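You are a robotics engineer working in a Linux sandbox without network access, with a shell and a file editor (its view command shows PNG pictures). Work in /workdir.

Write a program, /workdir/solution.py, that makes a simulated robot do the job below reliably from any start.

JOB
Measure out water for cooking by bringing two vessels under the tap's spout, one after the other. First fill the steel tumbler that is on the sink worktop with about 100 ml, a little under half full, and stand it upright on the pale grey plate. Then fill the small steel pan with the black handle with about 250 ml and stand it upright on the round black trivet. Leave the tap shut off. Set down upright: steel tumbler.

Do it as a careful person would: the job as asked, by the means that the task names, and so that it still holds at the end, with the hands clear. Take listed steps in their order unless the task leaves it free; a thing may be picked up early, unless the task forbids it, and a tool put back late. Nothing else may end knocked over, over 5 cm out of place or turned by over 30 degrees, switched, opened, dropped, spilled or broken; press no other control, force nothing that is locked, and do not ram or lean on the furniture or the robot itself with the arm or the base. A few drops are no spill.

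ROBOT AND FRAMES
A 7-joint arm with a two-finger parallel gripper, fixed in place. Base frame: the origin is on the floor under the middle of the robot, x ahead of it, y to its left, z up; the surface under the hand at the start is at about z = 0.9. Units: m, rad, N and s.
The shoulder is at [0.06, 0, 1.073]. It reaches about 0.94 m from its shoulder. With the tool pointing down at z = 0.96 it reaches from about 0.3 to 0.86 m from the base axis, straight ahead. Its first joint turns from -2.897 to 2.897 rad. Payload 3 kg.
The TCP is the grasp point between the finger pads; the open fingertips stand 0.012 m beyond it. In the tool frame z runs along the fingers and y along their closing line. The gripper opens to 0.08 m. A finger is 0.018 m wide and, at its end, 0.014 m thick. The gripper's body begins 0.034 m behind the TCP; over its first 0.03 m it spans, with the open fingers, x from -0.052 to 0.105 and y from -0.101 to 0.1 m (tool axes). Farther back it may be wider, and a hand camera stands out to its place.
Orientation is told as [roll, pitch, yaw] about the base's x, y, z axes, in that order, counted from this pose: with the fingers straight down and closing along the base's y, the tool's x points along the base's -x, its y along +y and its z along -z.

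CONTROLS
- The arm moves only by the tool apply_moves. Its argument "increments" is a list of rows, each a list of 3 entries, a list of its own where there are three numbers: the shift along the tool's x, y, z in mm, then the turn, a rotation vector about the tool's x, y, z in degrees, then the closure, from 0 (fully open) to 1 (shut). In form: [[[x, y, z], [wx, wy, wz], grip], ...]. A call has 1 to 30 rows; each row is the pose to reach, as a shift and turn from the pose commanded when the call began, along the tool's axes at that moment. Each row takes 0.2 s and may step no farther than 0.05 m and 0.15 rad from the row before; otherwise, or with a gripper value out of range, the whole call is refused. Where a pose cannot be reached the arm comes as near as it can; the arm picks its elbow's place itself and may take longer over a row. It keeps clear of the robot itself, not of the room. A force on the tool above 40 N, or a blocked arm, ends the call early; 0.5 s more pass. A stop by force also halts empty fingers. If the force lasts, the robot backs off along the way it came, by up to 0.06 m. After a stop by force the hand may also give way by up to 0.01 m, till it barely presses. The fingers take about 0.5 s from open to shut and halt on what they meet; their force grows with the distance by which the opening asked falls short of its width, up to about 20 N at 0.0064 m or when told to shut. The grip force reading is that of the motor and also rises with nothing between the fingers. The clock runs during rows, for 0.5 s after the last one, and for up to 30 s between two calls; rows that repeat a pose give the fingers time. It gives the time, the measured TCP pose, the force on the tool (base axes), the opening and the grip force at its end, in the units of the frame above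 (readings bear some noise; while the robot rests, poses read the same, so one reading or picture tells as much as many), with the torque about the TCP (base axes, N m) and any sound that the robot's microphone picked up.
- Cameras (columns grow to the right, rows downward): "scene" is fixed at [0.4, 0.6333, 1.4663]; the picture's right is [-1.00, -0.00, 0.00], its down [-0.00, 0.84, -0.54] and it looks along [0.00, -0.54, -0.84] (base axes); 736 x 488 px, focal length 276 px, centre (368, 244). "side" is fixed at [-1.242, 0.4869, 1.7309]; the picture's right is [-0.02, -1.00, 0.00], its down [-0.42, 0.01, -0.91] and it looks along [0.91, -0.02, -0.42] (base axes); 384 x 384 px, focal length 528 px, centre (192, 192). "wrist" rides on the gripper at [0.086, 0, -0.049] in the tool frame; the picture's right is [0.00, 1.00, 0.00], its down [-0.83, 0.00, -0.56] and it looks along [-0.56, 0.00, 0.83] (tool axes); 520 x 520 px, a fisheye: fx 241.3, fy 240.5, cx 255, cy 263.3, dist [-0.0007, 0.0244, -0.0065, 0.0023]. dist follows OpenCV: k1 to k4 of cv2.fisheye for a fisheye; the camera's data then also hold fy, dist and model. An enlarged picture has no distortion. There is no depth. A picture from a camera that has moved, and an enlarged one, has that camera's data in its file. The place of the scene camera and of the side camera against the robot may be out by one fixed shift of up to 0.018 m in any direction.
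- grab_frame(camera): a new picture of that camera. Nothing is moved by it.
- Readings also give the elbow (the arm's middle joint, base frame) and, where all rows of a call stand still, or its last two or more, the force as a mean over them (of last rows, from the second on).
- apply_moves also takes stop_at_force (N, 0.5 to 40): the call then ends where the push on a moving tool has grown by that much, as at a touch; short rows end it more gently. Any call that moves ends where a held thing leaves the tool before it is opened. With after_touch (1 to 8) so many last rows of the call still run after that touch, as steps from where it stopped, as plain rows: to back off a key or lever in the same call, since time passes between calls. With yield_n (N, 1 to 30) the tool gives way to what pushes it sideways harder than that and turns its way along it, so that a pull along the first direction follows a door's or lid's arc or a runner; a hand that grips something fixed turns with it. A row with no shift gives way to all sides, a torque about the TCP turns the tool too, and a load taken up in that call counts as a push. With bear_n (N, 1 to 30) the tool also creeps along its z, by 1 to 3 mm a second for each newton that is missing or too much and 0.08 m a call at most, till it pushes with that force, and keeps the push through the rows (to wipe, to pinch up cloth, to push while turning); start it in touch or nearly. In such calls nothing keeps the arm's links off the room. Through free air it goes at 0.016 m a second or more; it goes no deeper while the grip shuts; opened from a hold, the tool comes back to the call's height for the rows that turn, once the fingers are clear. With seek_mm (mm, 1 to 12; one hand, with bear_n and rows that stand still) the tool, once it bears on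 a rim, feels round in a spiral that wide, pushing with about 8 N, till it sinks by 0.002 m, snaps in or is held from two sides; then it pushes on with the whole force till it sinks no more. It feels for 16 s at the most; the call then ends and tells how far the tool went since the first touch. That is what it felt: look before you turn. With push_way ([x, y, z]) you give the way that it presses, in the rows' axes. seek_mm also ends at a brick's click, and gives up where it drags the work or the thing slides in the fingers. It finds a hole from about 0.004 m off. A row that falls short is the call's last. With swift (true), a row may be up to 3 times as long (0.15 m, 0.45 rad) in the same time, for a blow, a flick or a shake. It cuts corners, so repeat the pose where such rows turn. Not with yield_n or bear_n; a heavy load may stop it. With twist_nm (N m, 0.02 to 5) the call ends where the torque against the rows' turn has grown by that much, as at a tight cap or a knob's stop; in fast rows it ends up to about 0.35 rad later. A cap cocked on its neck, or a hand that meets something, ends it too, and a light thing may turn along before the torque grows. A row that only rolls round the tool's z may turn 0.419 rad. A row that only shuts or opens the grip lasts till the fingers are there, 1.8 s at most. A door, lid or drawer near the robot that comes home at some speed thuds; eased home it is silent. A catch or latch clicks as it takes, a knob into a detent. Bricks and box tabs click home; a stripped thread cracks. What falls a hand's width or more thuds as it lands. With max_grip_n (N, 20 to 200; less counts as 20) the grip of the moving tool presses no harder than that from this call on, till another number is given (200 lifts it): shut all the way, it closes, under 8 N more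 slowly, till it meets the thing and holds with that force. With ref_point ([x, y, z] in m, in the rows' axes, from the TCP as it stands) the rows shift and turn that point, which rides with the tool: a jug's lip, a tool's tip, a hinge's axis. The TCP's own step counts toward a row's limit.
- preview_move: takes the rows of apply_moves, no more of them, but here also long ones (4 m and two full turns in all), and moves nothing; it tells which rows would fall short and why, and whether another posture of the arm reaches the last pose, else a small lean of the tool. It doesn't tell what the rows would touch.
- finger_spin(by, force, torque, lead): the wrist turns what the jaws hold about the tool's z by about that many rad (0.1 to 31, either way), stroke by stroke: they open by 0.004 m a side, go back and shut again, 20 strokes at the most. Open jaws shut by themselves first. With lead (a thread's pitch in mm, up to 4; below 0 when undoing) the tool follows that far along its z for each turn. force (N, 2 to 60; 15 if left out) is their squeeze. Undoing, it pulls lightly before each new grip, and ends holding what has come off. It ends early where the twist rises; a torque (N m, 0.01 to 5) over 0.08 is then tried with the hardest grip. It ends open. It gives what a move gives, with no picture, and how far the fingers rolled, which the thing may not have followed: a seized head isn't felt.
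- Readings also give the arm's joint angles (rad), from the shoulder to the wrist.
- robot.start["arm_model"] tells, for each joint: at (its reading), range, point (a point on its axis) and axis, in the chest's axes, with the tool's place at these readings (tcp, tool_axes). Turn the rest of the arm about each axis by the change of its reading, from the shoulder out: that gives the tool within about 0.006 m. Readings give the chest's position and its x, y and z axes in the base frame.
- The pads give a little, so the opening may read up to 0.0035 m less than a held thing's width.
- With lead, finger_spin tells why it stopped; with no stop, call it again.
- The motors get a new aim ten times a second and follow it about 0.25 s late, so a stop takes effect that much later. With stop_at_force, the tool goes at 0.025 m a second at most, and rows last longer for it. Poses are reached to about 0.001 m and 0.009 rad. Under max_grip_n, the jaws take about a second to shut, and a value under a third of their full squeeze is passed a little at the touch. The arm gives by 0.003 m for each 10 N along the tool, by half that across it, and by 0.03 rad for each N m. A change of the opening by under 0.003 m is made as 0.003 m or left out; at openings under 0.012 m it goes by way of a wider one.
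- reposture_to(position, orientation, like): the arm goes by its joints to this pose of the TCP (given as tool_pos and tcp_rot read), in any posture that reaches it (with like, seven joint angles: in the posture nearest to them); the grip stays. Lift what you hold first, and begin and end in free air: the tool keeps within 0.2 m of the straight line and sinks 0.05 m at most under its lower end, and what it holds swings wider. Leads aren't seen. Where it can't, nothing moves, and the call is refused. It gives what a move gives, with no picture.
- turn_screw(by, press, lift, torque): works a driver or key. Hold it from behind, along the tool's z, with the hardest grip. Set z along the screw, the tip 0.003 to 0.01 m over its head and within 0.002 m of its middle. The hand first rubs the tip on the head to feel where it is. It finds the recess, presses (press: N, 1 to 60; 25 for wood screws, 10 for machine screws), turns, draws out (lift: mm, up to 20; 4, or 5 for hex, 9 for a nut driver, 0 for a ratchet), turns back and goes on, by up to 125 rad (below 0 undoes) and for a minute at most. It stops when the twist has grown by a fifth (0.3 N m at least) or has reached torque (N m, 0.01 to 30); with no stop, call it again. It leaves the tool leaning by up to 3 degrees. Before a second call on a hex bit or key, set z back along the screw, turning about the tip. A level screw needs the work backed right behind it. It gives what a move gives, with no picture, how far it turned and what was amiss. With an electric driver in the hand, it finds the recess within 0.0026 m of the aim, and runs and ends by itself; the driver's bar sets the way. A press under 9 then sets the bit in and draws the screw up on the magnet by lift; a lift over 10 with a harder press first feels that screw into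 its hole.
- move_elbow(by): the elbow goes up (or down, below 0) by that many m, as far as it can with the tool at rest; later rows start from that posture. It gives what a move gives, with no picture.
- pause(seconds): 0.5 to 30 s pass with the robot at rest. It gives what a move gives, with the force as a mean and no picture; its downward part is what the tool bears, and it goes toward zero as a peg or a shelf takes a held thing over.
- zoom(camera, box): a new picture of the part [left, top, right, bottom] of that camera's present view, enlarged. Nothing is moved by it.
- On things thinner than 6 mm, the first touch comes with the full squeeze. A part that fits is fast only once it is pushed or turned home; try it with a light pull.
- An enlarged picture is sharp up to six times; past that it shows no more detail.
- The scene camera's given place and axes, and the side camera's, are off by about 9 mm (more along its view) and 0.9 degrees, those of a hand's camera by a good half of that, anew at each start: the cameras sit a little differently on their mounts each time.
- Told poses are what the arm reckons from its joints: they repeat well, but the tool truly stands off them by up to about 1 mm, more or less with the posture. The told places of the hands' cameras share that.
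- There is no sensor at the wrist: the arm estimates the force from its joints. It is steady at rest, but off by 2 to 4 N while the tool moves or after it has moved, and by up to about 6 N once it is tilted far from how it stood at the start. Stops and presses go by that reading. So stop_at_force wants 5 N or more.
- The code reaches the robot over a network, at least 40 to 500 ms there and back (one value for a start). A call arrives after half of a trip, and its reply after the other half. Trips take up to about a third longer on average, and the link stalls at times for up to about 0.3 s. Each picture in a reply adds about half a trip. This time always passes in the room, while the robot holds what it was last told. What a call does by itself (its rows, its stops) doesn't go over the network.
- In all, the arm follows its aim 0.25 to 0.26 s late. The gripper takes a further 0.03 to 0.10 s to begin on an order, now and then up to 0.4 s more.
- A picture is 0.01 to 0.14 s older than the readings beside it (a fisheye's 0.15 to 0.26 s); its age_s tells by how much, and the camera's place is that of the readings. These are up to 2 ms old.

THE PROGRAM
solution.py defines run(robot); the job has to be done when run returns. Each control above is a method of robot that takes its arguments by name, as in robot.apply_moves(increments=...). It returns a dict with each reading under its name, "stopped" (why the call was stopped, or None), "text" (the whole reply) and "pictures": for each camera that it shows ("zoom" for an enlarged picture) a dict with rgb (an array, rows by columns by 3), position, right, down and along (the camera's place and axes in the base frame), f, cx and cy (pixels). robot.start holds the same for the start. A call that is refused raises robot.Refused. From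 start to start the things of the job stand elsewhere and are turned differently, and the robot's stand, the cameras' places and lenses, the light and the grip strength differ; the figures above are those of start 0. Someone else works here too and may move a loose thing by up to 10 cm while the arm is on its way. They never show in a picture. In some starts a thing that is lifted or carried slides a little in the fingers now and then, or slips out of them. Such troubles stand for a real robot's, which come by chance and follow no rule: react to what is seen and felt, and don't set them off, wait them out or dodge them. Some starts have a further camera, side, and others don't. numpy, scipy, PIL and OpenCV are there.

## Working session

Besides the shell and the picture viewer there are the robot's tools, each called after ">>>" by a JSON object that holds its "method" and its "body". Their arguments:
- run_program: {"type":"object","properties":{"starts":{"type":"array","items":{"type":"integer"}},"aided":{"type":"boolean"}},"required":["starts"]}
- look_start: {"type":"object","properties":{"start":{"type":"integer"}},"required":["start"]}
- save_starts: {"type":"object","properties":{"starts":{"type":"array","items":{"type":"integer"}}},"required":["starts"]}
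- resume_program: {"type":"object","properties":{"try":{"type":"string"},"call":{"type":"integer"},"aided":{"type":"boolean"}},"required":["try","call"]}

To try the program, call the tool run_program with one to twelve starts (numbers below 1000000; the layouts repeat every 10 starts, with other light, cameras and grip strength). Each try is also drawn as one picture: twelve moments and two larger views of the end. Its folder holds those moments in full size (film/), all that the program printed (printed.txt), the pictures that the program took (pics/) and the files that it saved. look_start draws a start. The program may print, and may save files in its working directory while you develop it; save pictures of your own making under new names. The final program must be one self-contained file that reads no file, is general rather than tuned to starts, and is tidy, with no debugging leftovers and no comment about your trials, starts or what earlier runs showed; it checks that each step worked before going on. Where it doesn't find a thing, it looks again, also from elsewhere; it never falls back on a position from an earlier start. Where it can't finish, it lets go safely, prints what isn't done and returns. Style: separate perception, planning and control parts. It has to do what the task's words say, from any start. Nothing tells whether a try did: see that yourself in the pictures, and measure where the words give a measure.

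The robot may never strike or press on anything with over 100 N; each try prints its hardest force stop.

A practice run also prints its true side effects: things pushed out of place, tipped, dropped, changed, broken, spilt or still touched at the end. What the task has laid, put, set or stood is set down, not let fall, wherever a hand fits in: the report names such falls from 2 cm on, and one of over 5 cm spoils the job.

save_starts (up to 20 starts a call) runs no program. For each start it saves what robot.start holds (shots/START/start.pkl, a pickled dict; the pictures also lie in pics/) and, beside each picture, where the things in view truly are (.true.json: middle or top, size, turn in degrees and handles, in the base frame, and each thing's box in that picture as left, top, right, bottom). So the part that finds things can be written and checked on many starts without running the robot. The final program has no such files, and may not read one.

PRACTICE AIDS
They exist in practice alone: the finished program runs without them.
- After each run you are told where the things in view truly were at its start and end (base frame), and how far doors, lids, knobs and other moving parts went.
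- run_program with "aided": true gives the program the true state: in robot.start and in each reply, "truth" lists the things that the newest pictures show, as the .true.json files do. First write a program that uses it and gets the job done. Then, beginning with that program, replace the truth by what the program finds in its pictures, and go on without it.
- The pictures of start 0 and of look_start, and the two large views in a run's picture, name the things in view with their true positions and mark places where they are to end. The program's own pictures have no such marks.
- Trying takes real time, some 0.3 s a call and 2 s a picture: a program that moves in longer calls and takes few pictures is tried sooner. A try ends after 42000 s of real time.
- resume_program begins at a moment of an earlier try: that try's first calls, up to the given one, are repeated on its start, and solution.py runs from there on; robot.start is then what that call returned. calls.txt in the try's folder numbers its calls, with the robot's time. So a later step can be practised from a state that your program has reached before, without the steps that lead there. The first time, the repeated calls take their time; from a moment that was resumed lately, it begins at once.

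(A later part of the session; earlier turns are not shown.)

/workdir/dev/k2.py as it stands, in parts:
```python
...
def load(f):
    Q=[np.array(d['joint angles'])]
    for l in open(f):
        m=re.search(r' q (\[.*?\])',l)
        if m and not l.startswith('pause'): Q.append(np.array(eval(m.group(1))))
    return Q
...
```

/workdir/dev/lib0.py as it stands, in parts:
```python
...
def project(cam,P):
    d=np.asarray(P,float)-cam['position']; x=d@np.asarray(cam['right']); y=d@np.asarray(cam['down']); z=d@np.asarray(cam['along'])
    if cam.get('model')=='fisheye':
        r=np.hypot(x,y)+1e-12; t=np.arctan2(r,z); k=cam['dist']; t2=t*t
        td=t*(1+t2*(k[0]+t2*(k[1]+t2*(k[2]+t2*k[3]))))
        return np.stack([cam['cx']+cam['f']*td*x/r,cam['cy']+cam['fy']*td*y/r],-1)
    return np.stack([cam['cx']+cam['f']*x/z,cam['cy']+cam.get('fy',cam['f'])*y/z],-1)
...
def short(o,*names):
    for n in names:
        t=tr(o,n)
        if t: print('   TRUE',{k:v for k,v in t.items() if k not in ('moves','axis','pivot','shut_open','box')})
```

```bash
cd /workdir/dev && cat > p0_head.py <<'EOF'
"""Measure water from the tap into a tumbler and a pan.

The tap is opened to a thin stream. Each vessel is held under it, weighed by
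the arm while it fills, and stood on its place. Then the tap is shut.

Parts: the things' shapes, geometry, perception, planning, control, the job.
A pose is [x, y, z, heading, lean, spin]: the fingers lean from straight down
toward the heading, and the hand is spun about them.
"""
import cv2
import numpy as np
from scipy.optimize import least_squares
from scipy.spatial.transform import Rotation

rad = np.radians
UP = np.array([0.0, 0.0, 1.0])
TOOL_DOWN = np.diag([-1.0, 1.0, -1.0])
TOP = 0.9                       # height of the worktop


def turn(axis, angle):
    """Rotation matrices about a unit axis, for one angle or many."""
    x, y, z = axis
    k = np.array([[0, -z, y], [z, 0, -x], [-y, x, 0]], float)
    angle = np.asarray(angle, float)[..., None, None]
    return np.eye(3) + np.sin(angle) * k + (1 - np.cos(angle)) * (k @ k)


def wrap(angle):
    return (angle + np.pi) % (2 * np.pi) - np.pi


def level(heading):
    """The level unit vector of a heading."""
    heading = np.asarray(heading, float)
    return np.stack([np.cos(heading), np.sin(heading), 0 * heading], -1)


def pose_at(position, heading, lean, spin=0.0):
    return np.r_[position, heading, lean, spin]


def shifted(pose, by):
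    return pose + np.r_[by, 0, 0, 0]


def tool_axes(pose):
    pose = np.asarray(pose, float)
    return (turn(UP, pose[..., 3]) @ turn((0, -1, 0), pose[..., 4])
            @ TOOL_DOWN @ turn(UP, pose[..., 5]))


def pose_of(position, axes, near):
    """The pose of a position and tool axes, with angles close to near's."""
    z = axes[:, 2]
    heading = near[3]
    if np.hypot(z[0], z[1]) > 1e-4:
        heading += wrap(2 * (np.arctan2(z[1], z[0]) - near[3])) / 2
    lean = np.arctan2(z @ level(heading), -z[2])
    rest = tool_axes([0, 0, 0, heading, lean, 0]).T @ axes
    spin = near[5] + wrap(np.arctan2(rest[1, 0], rest[0, 0]) - near[5])
    return pose_at(position, heading, lean, spin)


class Frame:
    """A level frame: an origin on the floor and a heading."""

    def __init__(self, x, y, heading):
        self.origin = np.array([x, y, 0.0])
        self.heading = heading
        self.axes = turn(UP, heading)

    def out(self, points):
        return np.asarray(points, float) @ self.axes.T + self.origin

    def into(self, points):
        return (np.asarray(points, float) - self.origin) @ self.axes

EOF
cat > kin1.py <<'EOF'
class Kinematics:
    """The arm's chain, for many postures at once."""

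    def __init__(self, start):
        model, chest = start["arm_model"], np.array(start["chest position"])
        self.rest = np.array(model["at"])
        self.low, self.high = np.array(model["range"]).T
        self.points = np.array(model["point"]) + chest
        axes = np.array(model["axis"])
        self.axes = axes / np.linalg.norm(axes, axis=1)[:, None]
        self.tcp = np.array(model["tcp"]) + chest
        self.tool = Rotation.from_matrix(np.array(model["tool_axes"]).T).as_matrix()

    def forward(self, q):
        """TCP, tool axes, and each joint's point and axis."""
        rot, shift = np.tile(np.eye(3), (len(q), 1, 1)), np.zeros((len(q), 3))
        points, axes = [], []
        for j, (point, axis) in enumerate(zip(self.points, self.axes)):
            points.append(rot @ point + shift)
            axes.append(rot @ axis)
            rot = rot @ turn(axis, q[:, j] - self.rest[j])
            shift = points[-1] - rot @ point
        return (rot @ self.tcp + shift, rot @ self.tool,
                np.stack(points, 1), np.stack(axes, 1))

    def follow(self, q, poses, rounds=2):
        """The least change of joints that reaches the poses, as the arm
        itself picks it, and how far each stays short."""
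        goal = tool_axes(poses)
        for _ in range(rounds):
            tcp, tool, points, axes = self.forward(q)
            twist = np.cross(tool, goal, axis=1).sum(2) / 2
            error = np.concatenate([poses[:, :3] - tcp, 0.3 * twist], 1)
            jac = np.concatenate([np.cross(axes, tcp[:, None] - points), 0.3 * axes], 2)
            square = jac.transpose(0, 2, 1) @ jac + 2e-5 * np.eye(6)
            step = (jac @ np.linalg.solve(square, error[..., None]))[..., 0]
            step /= np.maximum(1, np.abs(step).max(1) / 0.4)[:, None]
            q = np.clip(q + step, self.low, self.high)
        return q, np.linalg.norm(error, axis=1)

    def spheres(self, q, opening):
        """Centres and radii of spheres that cover forearm, wrist and hand."""
        tcp, tool, points, axes = self.forward(q)
        wrist, along, across = points[:, 4], axes[:, 4], axes[:, 5]
        motor = tcp - 0.207 * tool[:, :, 2]
        arm = [(points[:, 3], 0.09), (wrist - 0.3 * along, 0.065),
               (wrist - 0.22 * along, 0.063),
               (wrist - 0.17 * along + 0.045 * across, 0.05),
               (wrist - 0.115 * along + 0.08 * across, 0.042),
               (wrist - 0.06 * along + 0.085 * across, 0.045),
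               (wrist + 0.08 * across, 0.056), (wrist + 0.04 * across, 0.056),
               (wrist - 0.005 * across, 0.056), ((wrist + motor) / 2, 0.054)]
        finger = [(0, s * (opening / 2 + y), z, r) for s in (-1, 1) for y, z, r in
                  ((0.007, 0.003, 0.01), (0.012, -0.012, 0.01), (0.017, -0.026, 0.011))]
        hand = np.array(HAND_SPHERES + finger)
        centres = np.concatenate(
            [np.stack([c for c, _ in arm], 1),
             tcp[:, None] + hand[:, :3] @ tool.transpose(0, 2, 1)], 1)
        return centres, np.r_[[r for _, r in arm], hand[:, 3]]


HAND_SPHERES = (
    [(0, 0, z, 0.052) for z in (-0.245, -0.2, -0.16)] + [(0, 0, -0.125, 0.048)]
    + [(x, y, -0.122, 0.026) for x in (-0.012, 0.012) for y in (-0.065,)]
    + [(0, y, z, r) for y in np.linspace(-0.082, 0.082, 7)
       for z, r in ((-0.054, 0.023), (-0.082, 0.028))]
    + [(-0.036, 0, -0.07, 0.022), (-0.036, 0, -0.09, 0.022)]
    + [(0.05, 0, -0.088, 0.014), (0.07, 0, -0.076, 0.014), (0.093, 0, -0.06, 0.021)])
EOF
cat > g2.py <<'EOF'
from lib0 import *
exec(open('p0_head.py').read()); exec(open('kin1.py').read())
d=pickle.load(open('../shots/1/start.pkl','rb')); K=Kinematics(d)
ims=[]
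for f,q,w in (('006_start1/s1',[0.621,0.134,-0.925,2.353,2.059,0.339,-2.196],0.066),('006_start1/s8',[0.499,-0.496,-1.07,2.74,-0.941,0.265,-2.726],0.025),('005_start1/s4',None,0.066),('004_start1/s6',[-0.218,0.499,-0.234,1.674,1.515,0.714,-1.843],0.012),('005_start1/s7',[0.176,-0.48,0.22,2.731,0.134,0.89,0.286],0.024),('006_start1/s7',[0.426,-0.648,-0.028,2.951,-0.332,0.504,-2.482],0.025)):
    c=pickle.load(open(f'../runs/{f}.pkl','rb'))['pictures']['zoom']
    if q is None:
        import re; q=eval(re.search(r'pause t 25.2.* q (\[.*?\])',open('../runs/005_start1/printed.txt').read()).group(1))
    C,r=K.spheres(np.array([q]),w); im=cv2.resize(c['rgb'][:,:,::-1],None,fx=1.5,fy=1.5)
    for p,rr in zip(C[0],r):
        u=project(c,p)*1.5; z=(p-c['position'])@c['along']
        cv2.circle(im,(int(u[0]),int(u[1])),int(1.5*rr*c['f']/z),(0,0,255),1)
    ims.append(im)
cv2.imwrite('../v/m.png',np.vstack([np.hstack(ims[:3]),np.hstack(ims[3:])]))
EOF
python3 g2.py
```

```text
(no output)
```

View /workdir/v/m.png

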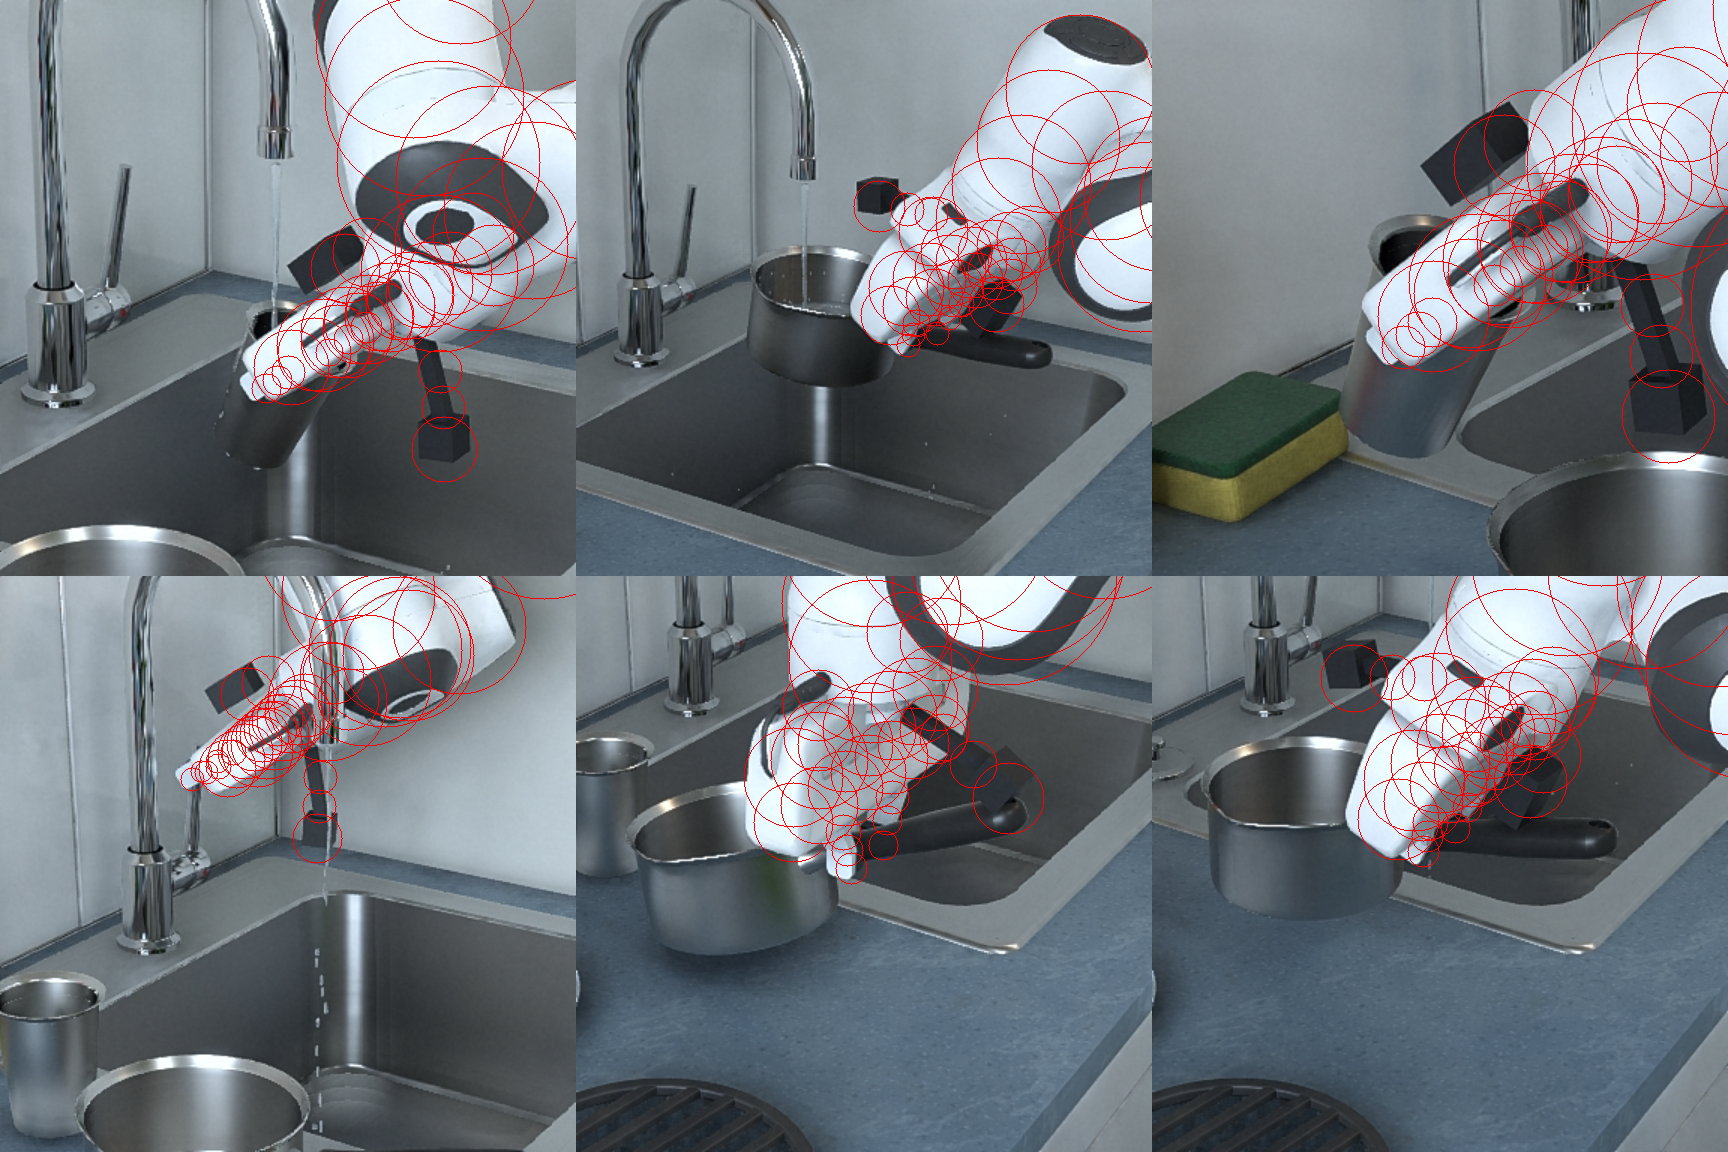

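```bash
cd /workdir/dev && cat > g3.py <<'EOF'
from lib0 import *
def ray(c,u,v):
    d=c['along']+c['right']*(u-c['cx'])/c['f']+c['down']*(v-c['cy'])/c['f']; return c['position'],d/np.linalg.norm(d)
def tri(rs):
    A=sum(np.eye(3)-np.outer(d,d) for o,d in rs); b=sum((np.eye(3)-np.outer(d,d))@o for o,d in rs); return np.linalg.solve(A,b)
S={s:pickle.load(open(f'../shots/{s}/start.pkl','rb'))['pictures'] for s in (0,4,5,6,8,9)}
print(tri([ray(S[5]['scene'],490,265),ray(S[6]['scene'],1240-736,235),ray(S[8]['scene'],1241-736,769-488),ray(S[0]['side'],297,358)]))
o,d=ray(S[0]['side'],335,35); print(o+d*(0.0-o[0])/d[0], o+d*(-0.1-o[0])/d[0])
o,d=ray(S[0]['side'],278,50); print(o+d*(0.0-o[0])/d[0])
# rail
print(tri([ray(S[0]['side'],20,52),ray(pickle.load(open('../shots/1/start.pkl','rb'))['pictures']['scene'],314,55)]) )
c=pickle.load(open('../shots/1/start.pkl','rb'))['pictures']['scene']
for px in ((314,55),(452,55)):
    o,d=ray(c,*px); print('rail',o+d*(0.845-o[0])/d[0])
for px in ((246,158),(262,295)):
    o,d=ray(c,*px); print('mixer',o+d*(0.68-o[0])/d[0])
EOF
python3 g3.py
cat > room0.py <<'EOF'
def tap_capsules():
    arc=[(-0.095+0.095*np.cos(a),0,1.162+0.095*np.sin(a)) for a in np.linspace(0,np.pi,7)]
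    line=[(0,0,0.98)]+arc+[(-0.19,0,1.118)]
    return [(a,b,0.014) for a,b in zip(line,line[1:])]+[((0,0,0.9),(0,0,0.975),0.023),((0,0,0.952),(0,-0.06,0.952),0.018)]
def capdist(P,caps):
    a=np.array([c[0] for c in caps],float); b=np.array([c[1] for c in caps],float); r=np.array([c[2] for c in caps])
    d=b-a; w=P[...,None,:]-a; t=np.clip((w*d).sum(-1)/(d*d).sum(-1),0,1)
    return (np.linalg.norm(w-t[...,None]*d,axis=-1)-r).min(-1)
EOF
cat > k3.py <<'EOF'
from lib0 import *
exec(open('p0_head.py').read()); exec(open('kin1.py').read()); exec(open('room0.py').read())
np.set_printoptions(precision=2,suppress=True,linewidth=200)
d=pickle.load(open('../shots/1/start.pkl','rb')); K=Kinematics(d)
TAPS={'1':(0.788,-0.189,0),'3':(0.788,-0.239,0),'5':(0.838,-0.238,45),'4':(0.838,-0.188,45),'8':(0.888,-0.188,45),'6':(0.888,-0.238,45)}
caps=tap_capsules(); stream=[((-0.19,0,1.1),(-0.19,0,0.7),0.005)]
G=np.array([(h,t,s,sw) for h in range(-10,61,5) for t in range(10,86,5) for s in (-240,-210,-180,-150,-120,-90,-60,-30,0,30,60,90) for sw in (-0.6,0,0.6)],float)
res={}
for k,(u,v,y) in TAPS.items():
    o=turn(UP,rad(y))@[u,v,0]; F=Frame(o[0],o[1],rad(y)); p=F.out([0,-0.065,1.04])
    P=np.c_[np.tile(p,(len(G),1)),rad(G[:,0]+y),rad(G[:,1]),rad(G[:,2])]
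    az=np.arctan2(p[1],p[0]-0.06); q=np.c_[az-G[:,3],0.5+0*G[:,0],G[:,3]*1.2,1.6+0*G[:,0],0*G[:,0],0.9+0*G[:,0],np.clip(-rad(G[:,0])+az-rad(y)+rad(G[:,2]),-3.6,2)]
    q,e=K.follow(q,P,40); C,r=K.spheres(q,0.03); L=F.into(C)
    dt=(capdist(L,caps)-r)[:,:-6].min(1); ds=(capdist(L,stream)-r).min(1); dw=np.minimum(0.057-L[...,0]-r,L[...,1]+0.303-r).min(1)
    c=np.minimum(np.minimum(dt,ds),dw); c[e>1e-3]=-1; res[k]=(c,q,dt,ds,dw)
    for i in np.argsort(-c)[:4]: print(k,G[i],'%.3f tap %.3f stream %.3f wall %.3f'%(c[i],dt[i],ds[i],dw[i]),q[i])
c=np.min([res[k][0].reshape(-1,3).max(1) for k in res],0)
for i in np.argsort(-c)[:25]: print(G[3*i,:3],'%.3f'%c[i],np.array([res[k][0].reshape(-1,3)[i] for k in res]).ravel()*100)
EOF
python3 k3.py
```

```text
[-0.16878519  0.1792685   0.76022052]
[0.         0.13451806 1.55030995] [-0.1         0.16289019  1.56485021]
[0.         0.26331194 1.51705779]
[-0.36892072  0.7368841   1.53553562]
rail [0.845      0.49744793 1.44266497]
rail [0.845      0.14144777 1.43780822]
mixer [0.68       0.67860899 1.28377839]
mixer [0.68       0.72015271 0.92759568]
1 [35.  80.  60.  -0.6] 0.041 tap 0.042 stream 0.058 wall 0.041 [-0.58  0.62  0.07  1.58  1.65  1.09 -1.14]
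1 [35.  80.  60.   0.6] 0.041 tap 0.042 stream 0.051 wall 0.041 [-1.39  1.15  1.29  1.65  0.61  0.47 -0.83]
1 [35. 80. 60.  0.] 0.041 tap 0.042 stream 0.057 wall 0.041 [-1.05  0.74  0.71  1.58  1.32  0.82 -1.12]
1 [35. 85. 60.  0.] 0.039 tap 0.039 stream 0.062 wall 0.040 [-1.09  0.78  0.75  1.58  1.38  0.86 -1.19]
3 [35. 80. 60.  0.] 0.041 tap 0.042 stream 0.054 wall 0.041 [-1.06  0.81  0.67  1.46  1.23  0.89 -1.04]
3 [35.  80.  60.  -0.6] 0.041 tap 0.042 stream 0.056 wall 0.041 [-0.65  0.7   0.08  1.45  1.58  1.14 -1.08]
3 [35.  80.  60.   0.6] 0.041 tap 0.042 stream 0.051 wall 0.041 [-1.36  1.15  1.22  1.52  0.59  0.6  -0.8 ]
3 [35.  85.  60.  -0.6] 0.039 tap 0.039 stream 0.060 wall 0.040 [-0.68  0.72  0.11  1.45  1.65  1.19 -1.13]
5 [35. 80. 60.  0.] 0.041 tap 0.042 stream 0.052 wall 0.041 [-0.13  0.96  0.73  1.26  1.12  0.77 -0.94]
5 [35.  80.  60.  -0.6] 0.041 tap 0.042 stream 0.053 wall 0.041 [ 0.18  0.84  0.19  1.24  1.52  1.   -1.  ]
5 [35.  80.  60.   0.6] 0.041 tap 0.042 stream 0.051 wall 0.041 [-0.37  1.24  1.22  1.31  0.47  0.55 -0.69]
5 [35.  85.  60.  -0.6] 0.039 tap 0.039 stream 0.058 wall 0.040 [ 0.15  0.86  0.22  1.24  1.6   1.03 -1.07]
4 [35.  80.  60.  -0.6] 0.041 tap 0.042 stream 0.055 wall 0.041 [ 0.23  0.76  0.2   1.36  1.6   0.94 -1.06]
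4 [35.  80.  60.   0.6] 0.041 tap 0.042 stream 0.051 wall 0.041 [-0.38  1.24  1.28  1.45  0.47  0.42 -0.71]
4 [35. 80. 60.  0.] 0.041 tap 0.042 stream 0.054 wall 0.041 [-0.14  0.9   0.79  1.38  1.19  0.68 -1.02]
4 [35.  85.  60.   0.6] 0.039 tap 0.039 stream 0.054 wall 0.040 [-0.4   1.33  1.35  1.45  0.49  0.41 -0.79]
8 [35. 80. 60.  0.] 0.041 tap 0.042 stream 0.051 wall 0.041 [ 0.01  1.07  0.76  1.09  1.02  0.68 -0.85]
8 [35.  80.  60.  -0.6] 0.041 tap 0.042 stream 0.052 wall 0.041 [ 0.26  0.95  0.26  1.06  1.46  0.88 -0.92]
8 [35.  85.  60.  -0.6] 0.039 tap 0.039 stream 0.057 wall 0.040 [ 0.23  0.97  0.3   1.07  1.53  0.91 -1.  ]
8 [35.  85.  60.   0.6] 0.039 tap 0.039 stream 0.054 wall 0.040 [-0.2   1.38  1.31  1.15  0.39  0.5  -0.69]
6 [35.  80.  60.  -0.6] 0.041 tap 0.042 stream 0.051 wall 0.041 [ 0.24  1.06  0.22  0.87  1.4   0.96 -0.83]
6 [35. 80. 60.  0.] 0.041 tap 0.042 stream 0.051 wall 0.041 [ 0.03  1.15  0.69  0.9   0.96  0.8  -0.77]
6 [35. 85. 60.  0.] 0.039 tap 0.039 stream 0.054 wall 0.040 [ 0.    1.18  0.75  0.9   1.02  0.81 -0.85]
6 [35.  85.  60.  -0.6] 0.039 tap 0.039 stream 0.055 wall 0.040 [ 0.21  1.08  0.27  0.88  1.46  0.98 -0.9 ]
[35. 80. 60.] 0.041 [4.1  4.1  4.1  4.1  4.1  4.1  4.1  4.1  4.1  4.1  4.1  4.1  4.1  4.1  3.74 4.1  4.1  3.61]
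[35. 85. 60.] 0.039 [3.94 3.94 3.94 3.94 3.94 3.94 3.94 3.94 3.94 3.94 3.94 3.94 3.94 3.94 3.94 3.94 3.94 3.94]
[40. 70. 90.] 0.038 [3.8  3.8  3.8  3.8  3.8  3.8  3.8  3.8  3.6  3.8  3.8  3.65 3.8  3.8  3.24 3.8  3.59 3.15]
[35. 75. 90.] 0.038 [3.87 3.87 3.81 3.87 3.86 3.72 3.83 3.8  3.06 3.87 3.82 3.12 3.8  3.83 2.58 3.8  3.47 2.5 ]
[35. 75. 30.] 0.036 [3.6  3.6  3.6  3.6  3.6  3.6  3.6  3.6  3.06 3.6  3.6  3.12 3.6  3.6  2.57 3.6  3.47 2.49]
[ 35.  80. -60.] 0.036 [3.56 3.56 3.56 3.56 3.56 3.56 3.56 3.56 3.56 3.56 3.56 3.56 3.56 3.56 3.56 3.56 3.56 3.56]
[40. 70. 30.] 0.035 [3.55 3.55 3.55 3.55 3.55 3.55 3.55 3.55 3.55 3.55 3.55 3.55 3.55 3.55 3.23 3.55 3.55 3.15]
[  35.   85. -120.] 0.035 [-100.   -100.      3.54 -100.      3.54    3.54 -100.      3.54    3.54 -100.      3.54    3.54 -100.      3.54    3.54 -100.   -100.      3.54]
[35. 80. 30.] 0.035 [3.52 3.52 3.52 3.52 3.52 3.52 3.52 3.52 3.52 3.52 3.52 3.52 3.52 3.52 3.52 3.52 3.52 3.52]
[ 35.  85. -60.] 0.035 [3.51 3.51 3.51 3.51 3.51 3.51 3.51 3.51 3.51 3.51 3.51 3.51 3.51 3.51 3.51 3.51 3.51 3.51]
[35. 75. 60.] 0.035 [3.51 3.51 3.51 3.51 3.51 3.51 3.51 3.51 3.06 3.51 3.51 3.12 3.51 3.51 2.58 3.51 3.47 2.49]
[35. 85. 30.] 0.034 [3.44 3.44 3.44 3.44 3.44 3.44 3.44 3.44 3.44 3.44 3.44 3.44 3.44 3.44 3.44 3.44 3.44 3.44]
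[ 35.  75. -60.] 0.034 [3.43 3.43 3.43 3.43 3.43 3.43 3.43 3.43 3.06 3.43 3.43 3.12 3.43 3.43 2.58 3.43 3.43 2.49]
[40. 75. 60.] 0.034 [3.39 3.39 3.39 3.39 3.39 3.39 3.39 3.39 3.39 3.39 3.39 3.39 3.39 3.39 3.39 3.39 3.39 3.39]
[40. 75. 90.] 0.034 [3.39 3.39 3.39 3.39 3.39 3.39 3.39 3.39 3.39 3.39 3.39 3.39 3.39 3.39 3.39 3.39 3.39 3.39]
[40. 75. 30.] 0.034 [3.39 3.39 3.39 3.39 3.39 3.39 3.39 3.39 3.39 3.39 3.39 3.39 3.39 3.39 3.39 3.39 3.39 3.39]
[ 40.  75. -60.] 0.034 [3.35 3.35 3.35 3.35 3.35 3.35 3.35 3.35 3.35 3.35 3.35 3.35 3.35 3.35 3.35 3.35 3.35 3.35]
[ 30.  85. -60.] 0.034 [3.47 3.47 3.38 3.47 3.47 3.42 3.43 3.36 3.19 3.47 3.47 3.2  3.35 3.31 2.9  3.31 3.36 2.88]
[30. 85. 60.] 0.033 [3.74 3.79 3.38 3.55 3.52 3.42 3.42 3.36 3.19 3.61 3.54 3.2  3.35 3.31 2.9  3.31 3.36 2.88]
[ 30.  85. -30.] 0.033 [3.41 3.41 3.37 3.41 3.41 3.41 3.41 3.36 3.19 3.41 3.41 3.2  3.35 3.31 2.9  3.31 3.35 2.87]
[30. 85. 30.] 0.033 [3.57 3.57 3.37 3.55 3.52 3.42 3.42 3.36 3.19 3.57 3.54 3.2  3.35 3.31 2.9  3.31 3.35 2.87]
[ 35.  85. -30.] 0.033 [3.28 3.28 3.28 3.28 3.28 3.28 3.28 3.28 3.28 3.28 3.28 3.28 3.28 3.28 3.28 3.28 3.28 3.28]
[40. 70. 60.] 0.032 [3.18 3.18 3.18 3.18 3.18 3.18 3.18 3.18 3.18 3.18 3.18 3.18 3.18 3.18 3.18 3.18 3.18 3.15]
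[  35.   80. -120.] 0.032 [-100.      3.16    3.16 -100.      3.16    3.16 -100.      3.16    3.16 -100.      3.16    3.16 -100.   -100.      3.16 -100.   -100.      3.16]
[30. 85.  0.] 0.032 [3.15 3.15 3.15 3.15 3.15 3.15 3.15 3.15 3.15 3.15 3.15 3.15 3.15 3.15 2.9  3.15 3.15 2.87]
```

```bash
cd /workdir; ls -la . dev runs v 2>/dev/null | head -120; cat dev/p0_head.py; cat dev/kin1.py
```

```text
.:
total 44
drwxr-xr-x  8 agent agent 4096 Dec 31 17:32 .
drwxr-xr-x 22 root  root  4096 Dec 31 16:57 ..
drwxr-xr-x  2 agent agent 4096 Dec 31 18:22 dev
drwxr-xr-x  2 agent agent 4096 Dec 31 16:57 pics
drwxr-xr-x  7 agent agent 4096 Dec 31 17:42 runs
drwxr-xr-x 22 agent agent 4096 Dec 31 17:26 shots
-rw-r--r--  1 agent agent 8836 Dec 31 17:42 solution.py
drwxr-xr-x  3 agent agent 4096 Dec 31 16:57 start0
drwxr-xr-x  2 agent agent 4096 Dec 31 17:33 v

dev:
total 80
drwxr-xr-x 2 agent agent 4096 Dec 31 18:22 .
drwxr-xr-x 8 agent agent 4096 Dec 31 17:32 ..
-rw-r--r-- 1 agent agent 1314 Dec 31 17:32 e1.py
-rw-r--r-- 1 agent agent 1225 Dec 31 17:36 e2.py
-rw-r--r-- 1 agent agent 2106 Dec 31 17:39 e3.py
-rw-r--r-- 1 agent agent 4087 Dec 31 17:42 e4.py
-rw-r--r-- 1 agent agent 1308 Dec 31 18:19 g1.py
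-rw-r--r-- 1 agent agent 1109 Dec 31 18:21 g2.py
-rw-r--r-- 1 agent agent 1028 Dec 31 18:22 g3.py
-rw-r--r-- 1 agent agent  872 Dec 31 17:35 k1.py
-rw-r--r-- 1 agent agent 1082 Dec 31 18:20 k2.py
-rw-r--r-- 1 agent agent 1526 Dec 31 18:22 k3.py
-rw-r--r-- 1 agent agent 1474 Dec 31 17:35 kin0.py
-rw-r--r-- 1 agent agent 3581 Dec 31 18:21 kin1.py
-rw-r--r-- 1 agent agent 3275 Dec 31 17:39 lib0.py
-rw-r--r-- 1 agent agent  622 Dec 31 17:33 mont.py
-rw-r--r-- 1 agent agent 2482 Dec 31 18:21 p0_head.py
-rw-r--r-- 1 agent agent 1107 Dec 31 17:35 rect.py
-rw-r--r-- 1 agent agent  552 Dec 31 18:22 room0.py
-rwxr-xr-x 1 agent agent  197 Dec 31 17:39 show.sh

runs:
total 28
drwxr-xr-x 7 agent agent 4096 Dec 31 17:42 .
drwxr-xr-x 8 agent agent 4096 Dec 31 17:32 ..
drwxr-xr-x 3 agent agent 4096 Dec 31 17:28 002_start1
drwxr-xr-x 4 agent agent 4096 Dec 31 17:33 003_start1
drwxr-xr-x 4 agent agent 4096 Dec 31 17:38 004_start1
drwxr-xr-x 4 agent agent 4096 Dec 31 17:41 005_start1
drwxr-xr-x 4 agent agent 4096 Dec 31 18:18 006_start1

v:
total 16188
drwxr-xr-x 2 agent agent    4096 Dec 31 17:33 .
drwxr-xr-x 8 agent agent    4096 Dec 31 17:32 ..
-rw-r--r-- 1 agent agent 2538718 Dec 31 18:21 m.png
-rw-r--r-- 1 agent agent 3340102 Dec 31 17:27 scene0.png
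-rw-r--r-- 1 agent agent 3324834 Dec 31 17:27 scene1.png
-rw-r--r-- 1 agent agent 2834392 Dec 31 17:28 side.png
-rw-r--r-- 1 agent agent 4525991 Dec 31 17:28 wrist.png
"""Measure water from the tap into a tumbler and a pan.

The tap is opened to a thin stream. Each vessel is held under it, weighed by
the arm while it fills, and stood on its place. Then the tap is shut.

Parts: the things' shapes, geometry, perception, planning, control, the job.
A pose is [x, y, z, heading, lean, spin]: the fingers lean from straight down
toward the heading, and the hand is spun about them.
"""
import cv2
import numpy as np
from scipy.optimize import least_squares
from scipy.spatial.transform import Rotation

rad = np.radians
UP = np.array([0.0, 0.0, 1.0])
TOOL_DOWN = np.diag([-1.0, 1.0, -1.0])
TOP = 0.9                       # height of the worktop


def turn(axis, angle):
    """Rotation matrices about a unit axis, for one angle or many."""
    x, y, z = axis
    k = np.array([[0, -z, y], [z, 0, -x], [-y, x, 0]], float)
    angle = np.asarray(angle, float)[..., None, None]
    return np.eye(3) + np.sin(angle) * k + (1 - np.cos(angle)) * (k @ k)


def wrap(angle):
    return (angle + np.pi) % (2 * np.pi) - np.pi


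def level(heading):
    """The level unit vector of a heading."""
    heading = np.asarray(heading, float)
    return np.stack([np.cos(heading), np.sin(heading), 0 * heading], -1)


def pose_at(position, heading, lean, spin=0.0):
    return np.r_[position, heading, lean, spin]


def shifted(pose, by):
    return pose + np.r_[by, 0, 0, 0]


def tool_axes(pose):
    pose = np.asarray(pose, float)
    return (turn(UP, pose[..., 3]) @ turn((0, -1, 0), pose[..., 4])
            @ TOOL_DOWN @ turn(UP, pose[..., 5]))


def pose_of(position, axes, near):
    """The pose of a position and tool axes, with angles close to near's."""
    z = axes[:, 2]
    heading = near[3]
    if np.hypot(z[0], z[1]) > 1e-4:
        heading += wrap(2 * (np.arctan2(z[1], z[0]) - near[3])) / 2
    lean = np.arctan2(z @ level(heading), -z[2])
    rest = tool_axes([0, 0, 0, heading, lean, 0]).T @ axes
    spin = near[5] + wrap(np.arctan2(rest[1, 0], rest[0, 0]) - near[5])
    return pose_at(position, heading, lean, spin)


class Frame:
    """A level frame: an origin on the floor and a heading."""

    def __init__(self, x, y, heading):
        self.origin = np.array([x, y, 0.0])
        self.heading = heading
        self.axes = turn(UP, heading)

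    def out(self, points):
        return np.asarray(points, float) @ self.axes.T + self.origin

    def into(self, points):
        return (np.asarray(points, float) - self.origin) @ self.axes

class Kinematics:
    """The arm's chain, for many postures at once."""

    def __init__(self, start):
        model, chest = start["arm_model"], np.array(start["chest position"])
        self.rest = np.array(model["at"])
        self.low, self.high = np.array(model["range"]).T
        self.points = np.array(model["point"]) + chest
        axes = np.array(model["axis"])
        self.axes = axes / np.linalg.norm(axes, axis=1)[:, None]
        self.tcp = np.array(model["tcp"]) + chest
        self.tool = Rotation.from_matrix(np.array(model["tool_axes"]).T).as_matrix()

    def forward(self, q):
        """TCP, tool axes, and each joint's point and axis."""
        rot, shift = np.tile(np.eye(3), (len(q), 1, 1)), np.zeros((len(q), 3))
        points, axes = [], []
        for j, (point, axis) in enumerate(zip(self.points, self.axes)):
            points.append(rot @ point + shift)
            axes.append(rot @ axis)
            rot = rot @ turn(axis, q[:, j] - self.rest[j])
            shift = points[-1] - rot @ point
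        return (rot @ self.tcp + shift, rot @ self.tool,
                np.stack(points, 1), np.stack(axes, 1))

    def follow(self, q, poses, rounds=2):
        """The least change of joints that reaches the poses, as the arm
        itself picks it, and how far each stays short."""
        goal = tool_axes(poses)
        for _ in range(rounds):
            tcp, tool, points, axes = self.forward(q)
            twist = np.cross(tool, goal, axis=1).sum(2) / 2
            error = np.concatenate([poses[:, :3] - tcp, 0.3 * twist], 1)
            jac = np.concatenate([np.cross(axes, tcp[:, None] - points), 0.3 * axes], 2)
            square = jac.transpose(0, 2, 1) @ jac + 2e-5 * np.eye(6)
            step = (jac @ np.linalg.solve(square, error[..., None]))[..., 0]
            step /= np.maximum(1, np.abs(step).max(1) / 0.4)[:, None]
            q = np.clip(q + step, self.low, self.high)
        return q, np.linalg.norm(error, axis=1)

    def spheres(self, q, opening):
        """Centres and radii of spheres that cover forearm, wrist and hand."""
        tcp, tool, points, axes = self.forward(q)
        wrist, along, across = points[:, 4], axes[:, 4], axes[:, 5]
        motor = tcp - 0.207 * tool[:, :, 2]
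        arm = [(points[:, 3], 0.09), (wrist - 0.3 * along, 0.065),
               (wrist - 0.22 * along, 0.063),
               (wrist - 0.17 * along + 0.045 * across, 0.05),
               (wrist - 0.115 * along + 0.08 * across, 0.042),
               (wrist - 0.06 * along + 0.085 * across, 0.045),
               (wrist + 0.08 * across, 0.056), (wrist + 0.04 * across, 0.056),
               (wrist - 0.005 * across, 0.056), ((wrist + motor) / 2, 0.054)]
        finger = [(0, s * (opening / 2 + y), z, r) for s in (-1, 1) for y, z, r in
                  ((0.007, 0.003, 0.01), (0.012, -0.012, 0.01), (0.017, -0.026, 0.011))]
        hand = np.array(HAND_SPHERES + finger)
        centres = np.concatenate(
            [np.stack([c for c, _ in arm], 1),
             tcp[:, None] + hand[:, :3] @ tool.transpose(0, 2, 1)], 1)
        return centres, np.r_[[r for _, r in arm], hand[:, 3]]


HAND_SPHERES = (
    [(0, 0, z, 0.052) for z in (-0.245, -0.2, -0.16)] + [(0, 0, -0.125, 0.048)]
    + [(x, y, -0.122, 0.026) for x in (-0.012, 0.012) for y in (-0.065,)]
    + [(0, y, z, r) for y in np.linspace(-0.082, 0.082, 7)
       for z, r in ((-0.054, 0.023), (-0.082, 0.028))]
    + [(-0.036, 0, -0.07, 0.022), (-0.036, 0, -0.09, 0.022)]
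    + [(0.05, 0, -0.088, 0.014), (0.07, 0, -0.076, 0.014), (0.093, 0, -0.06, 0.021)])
```

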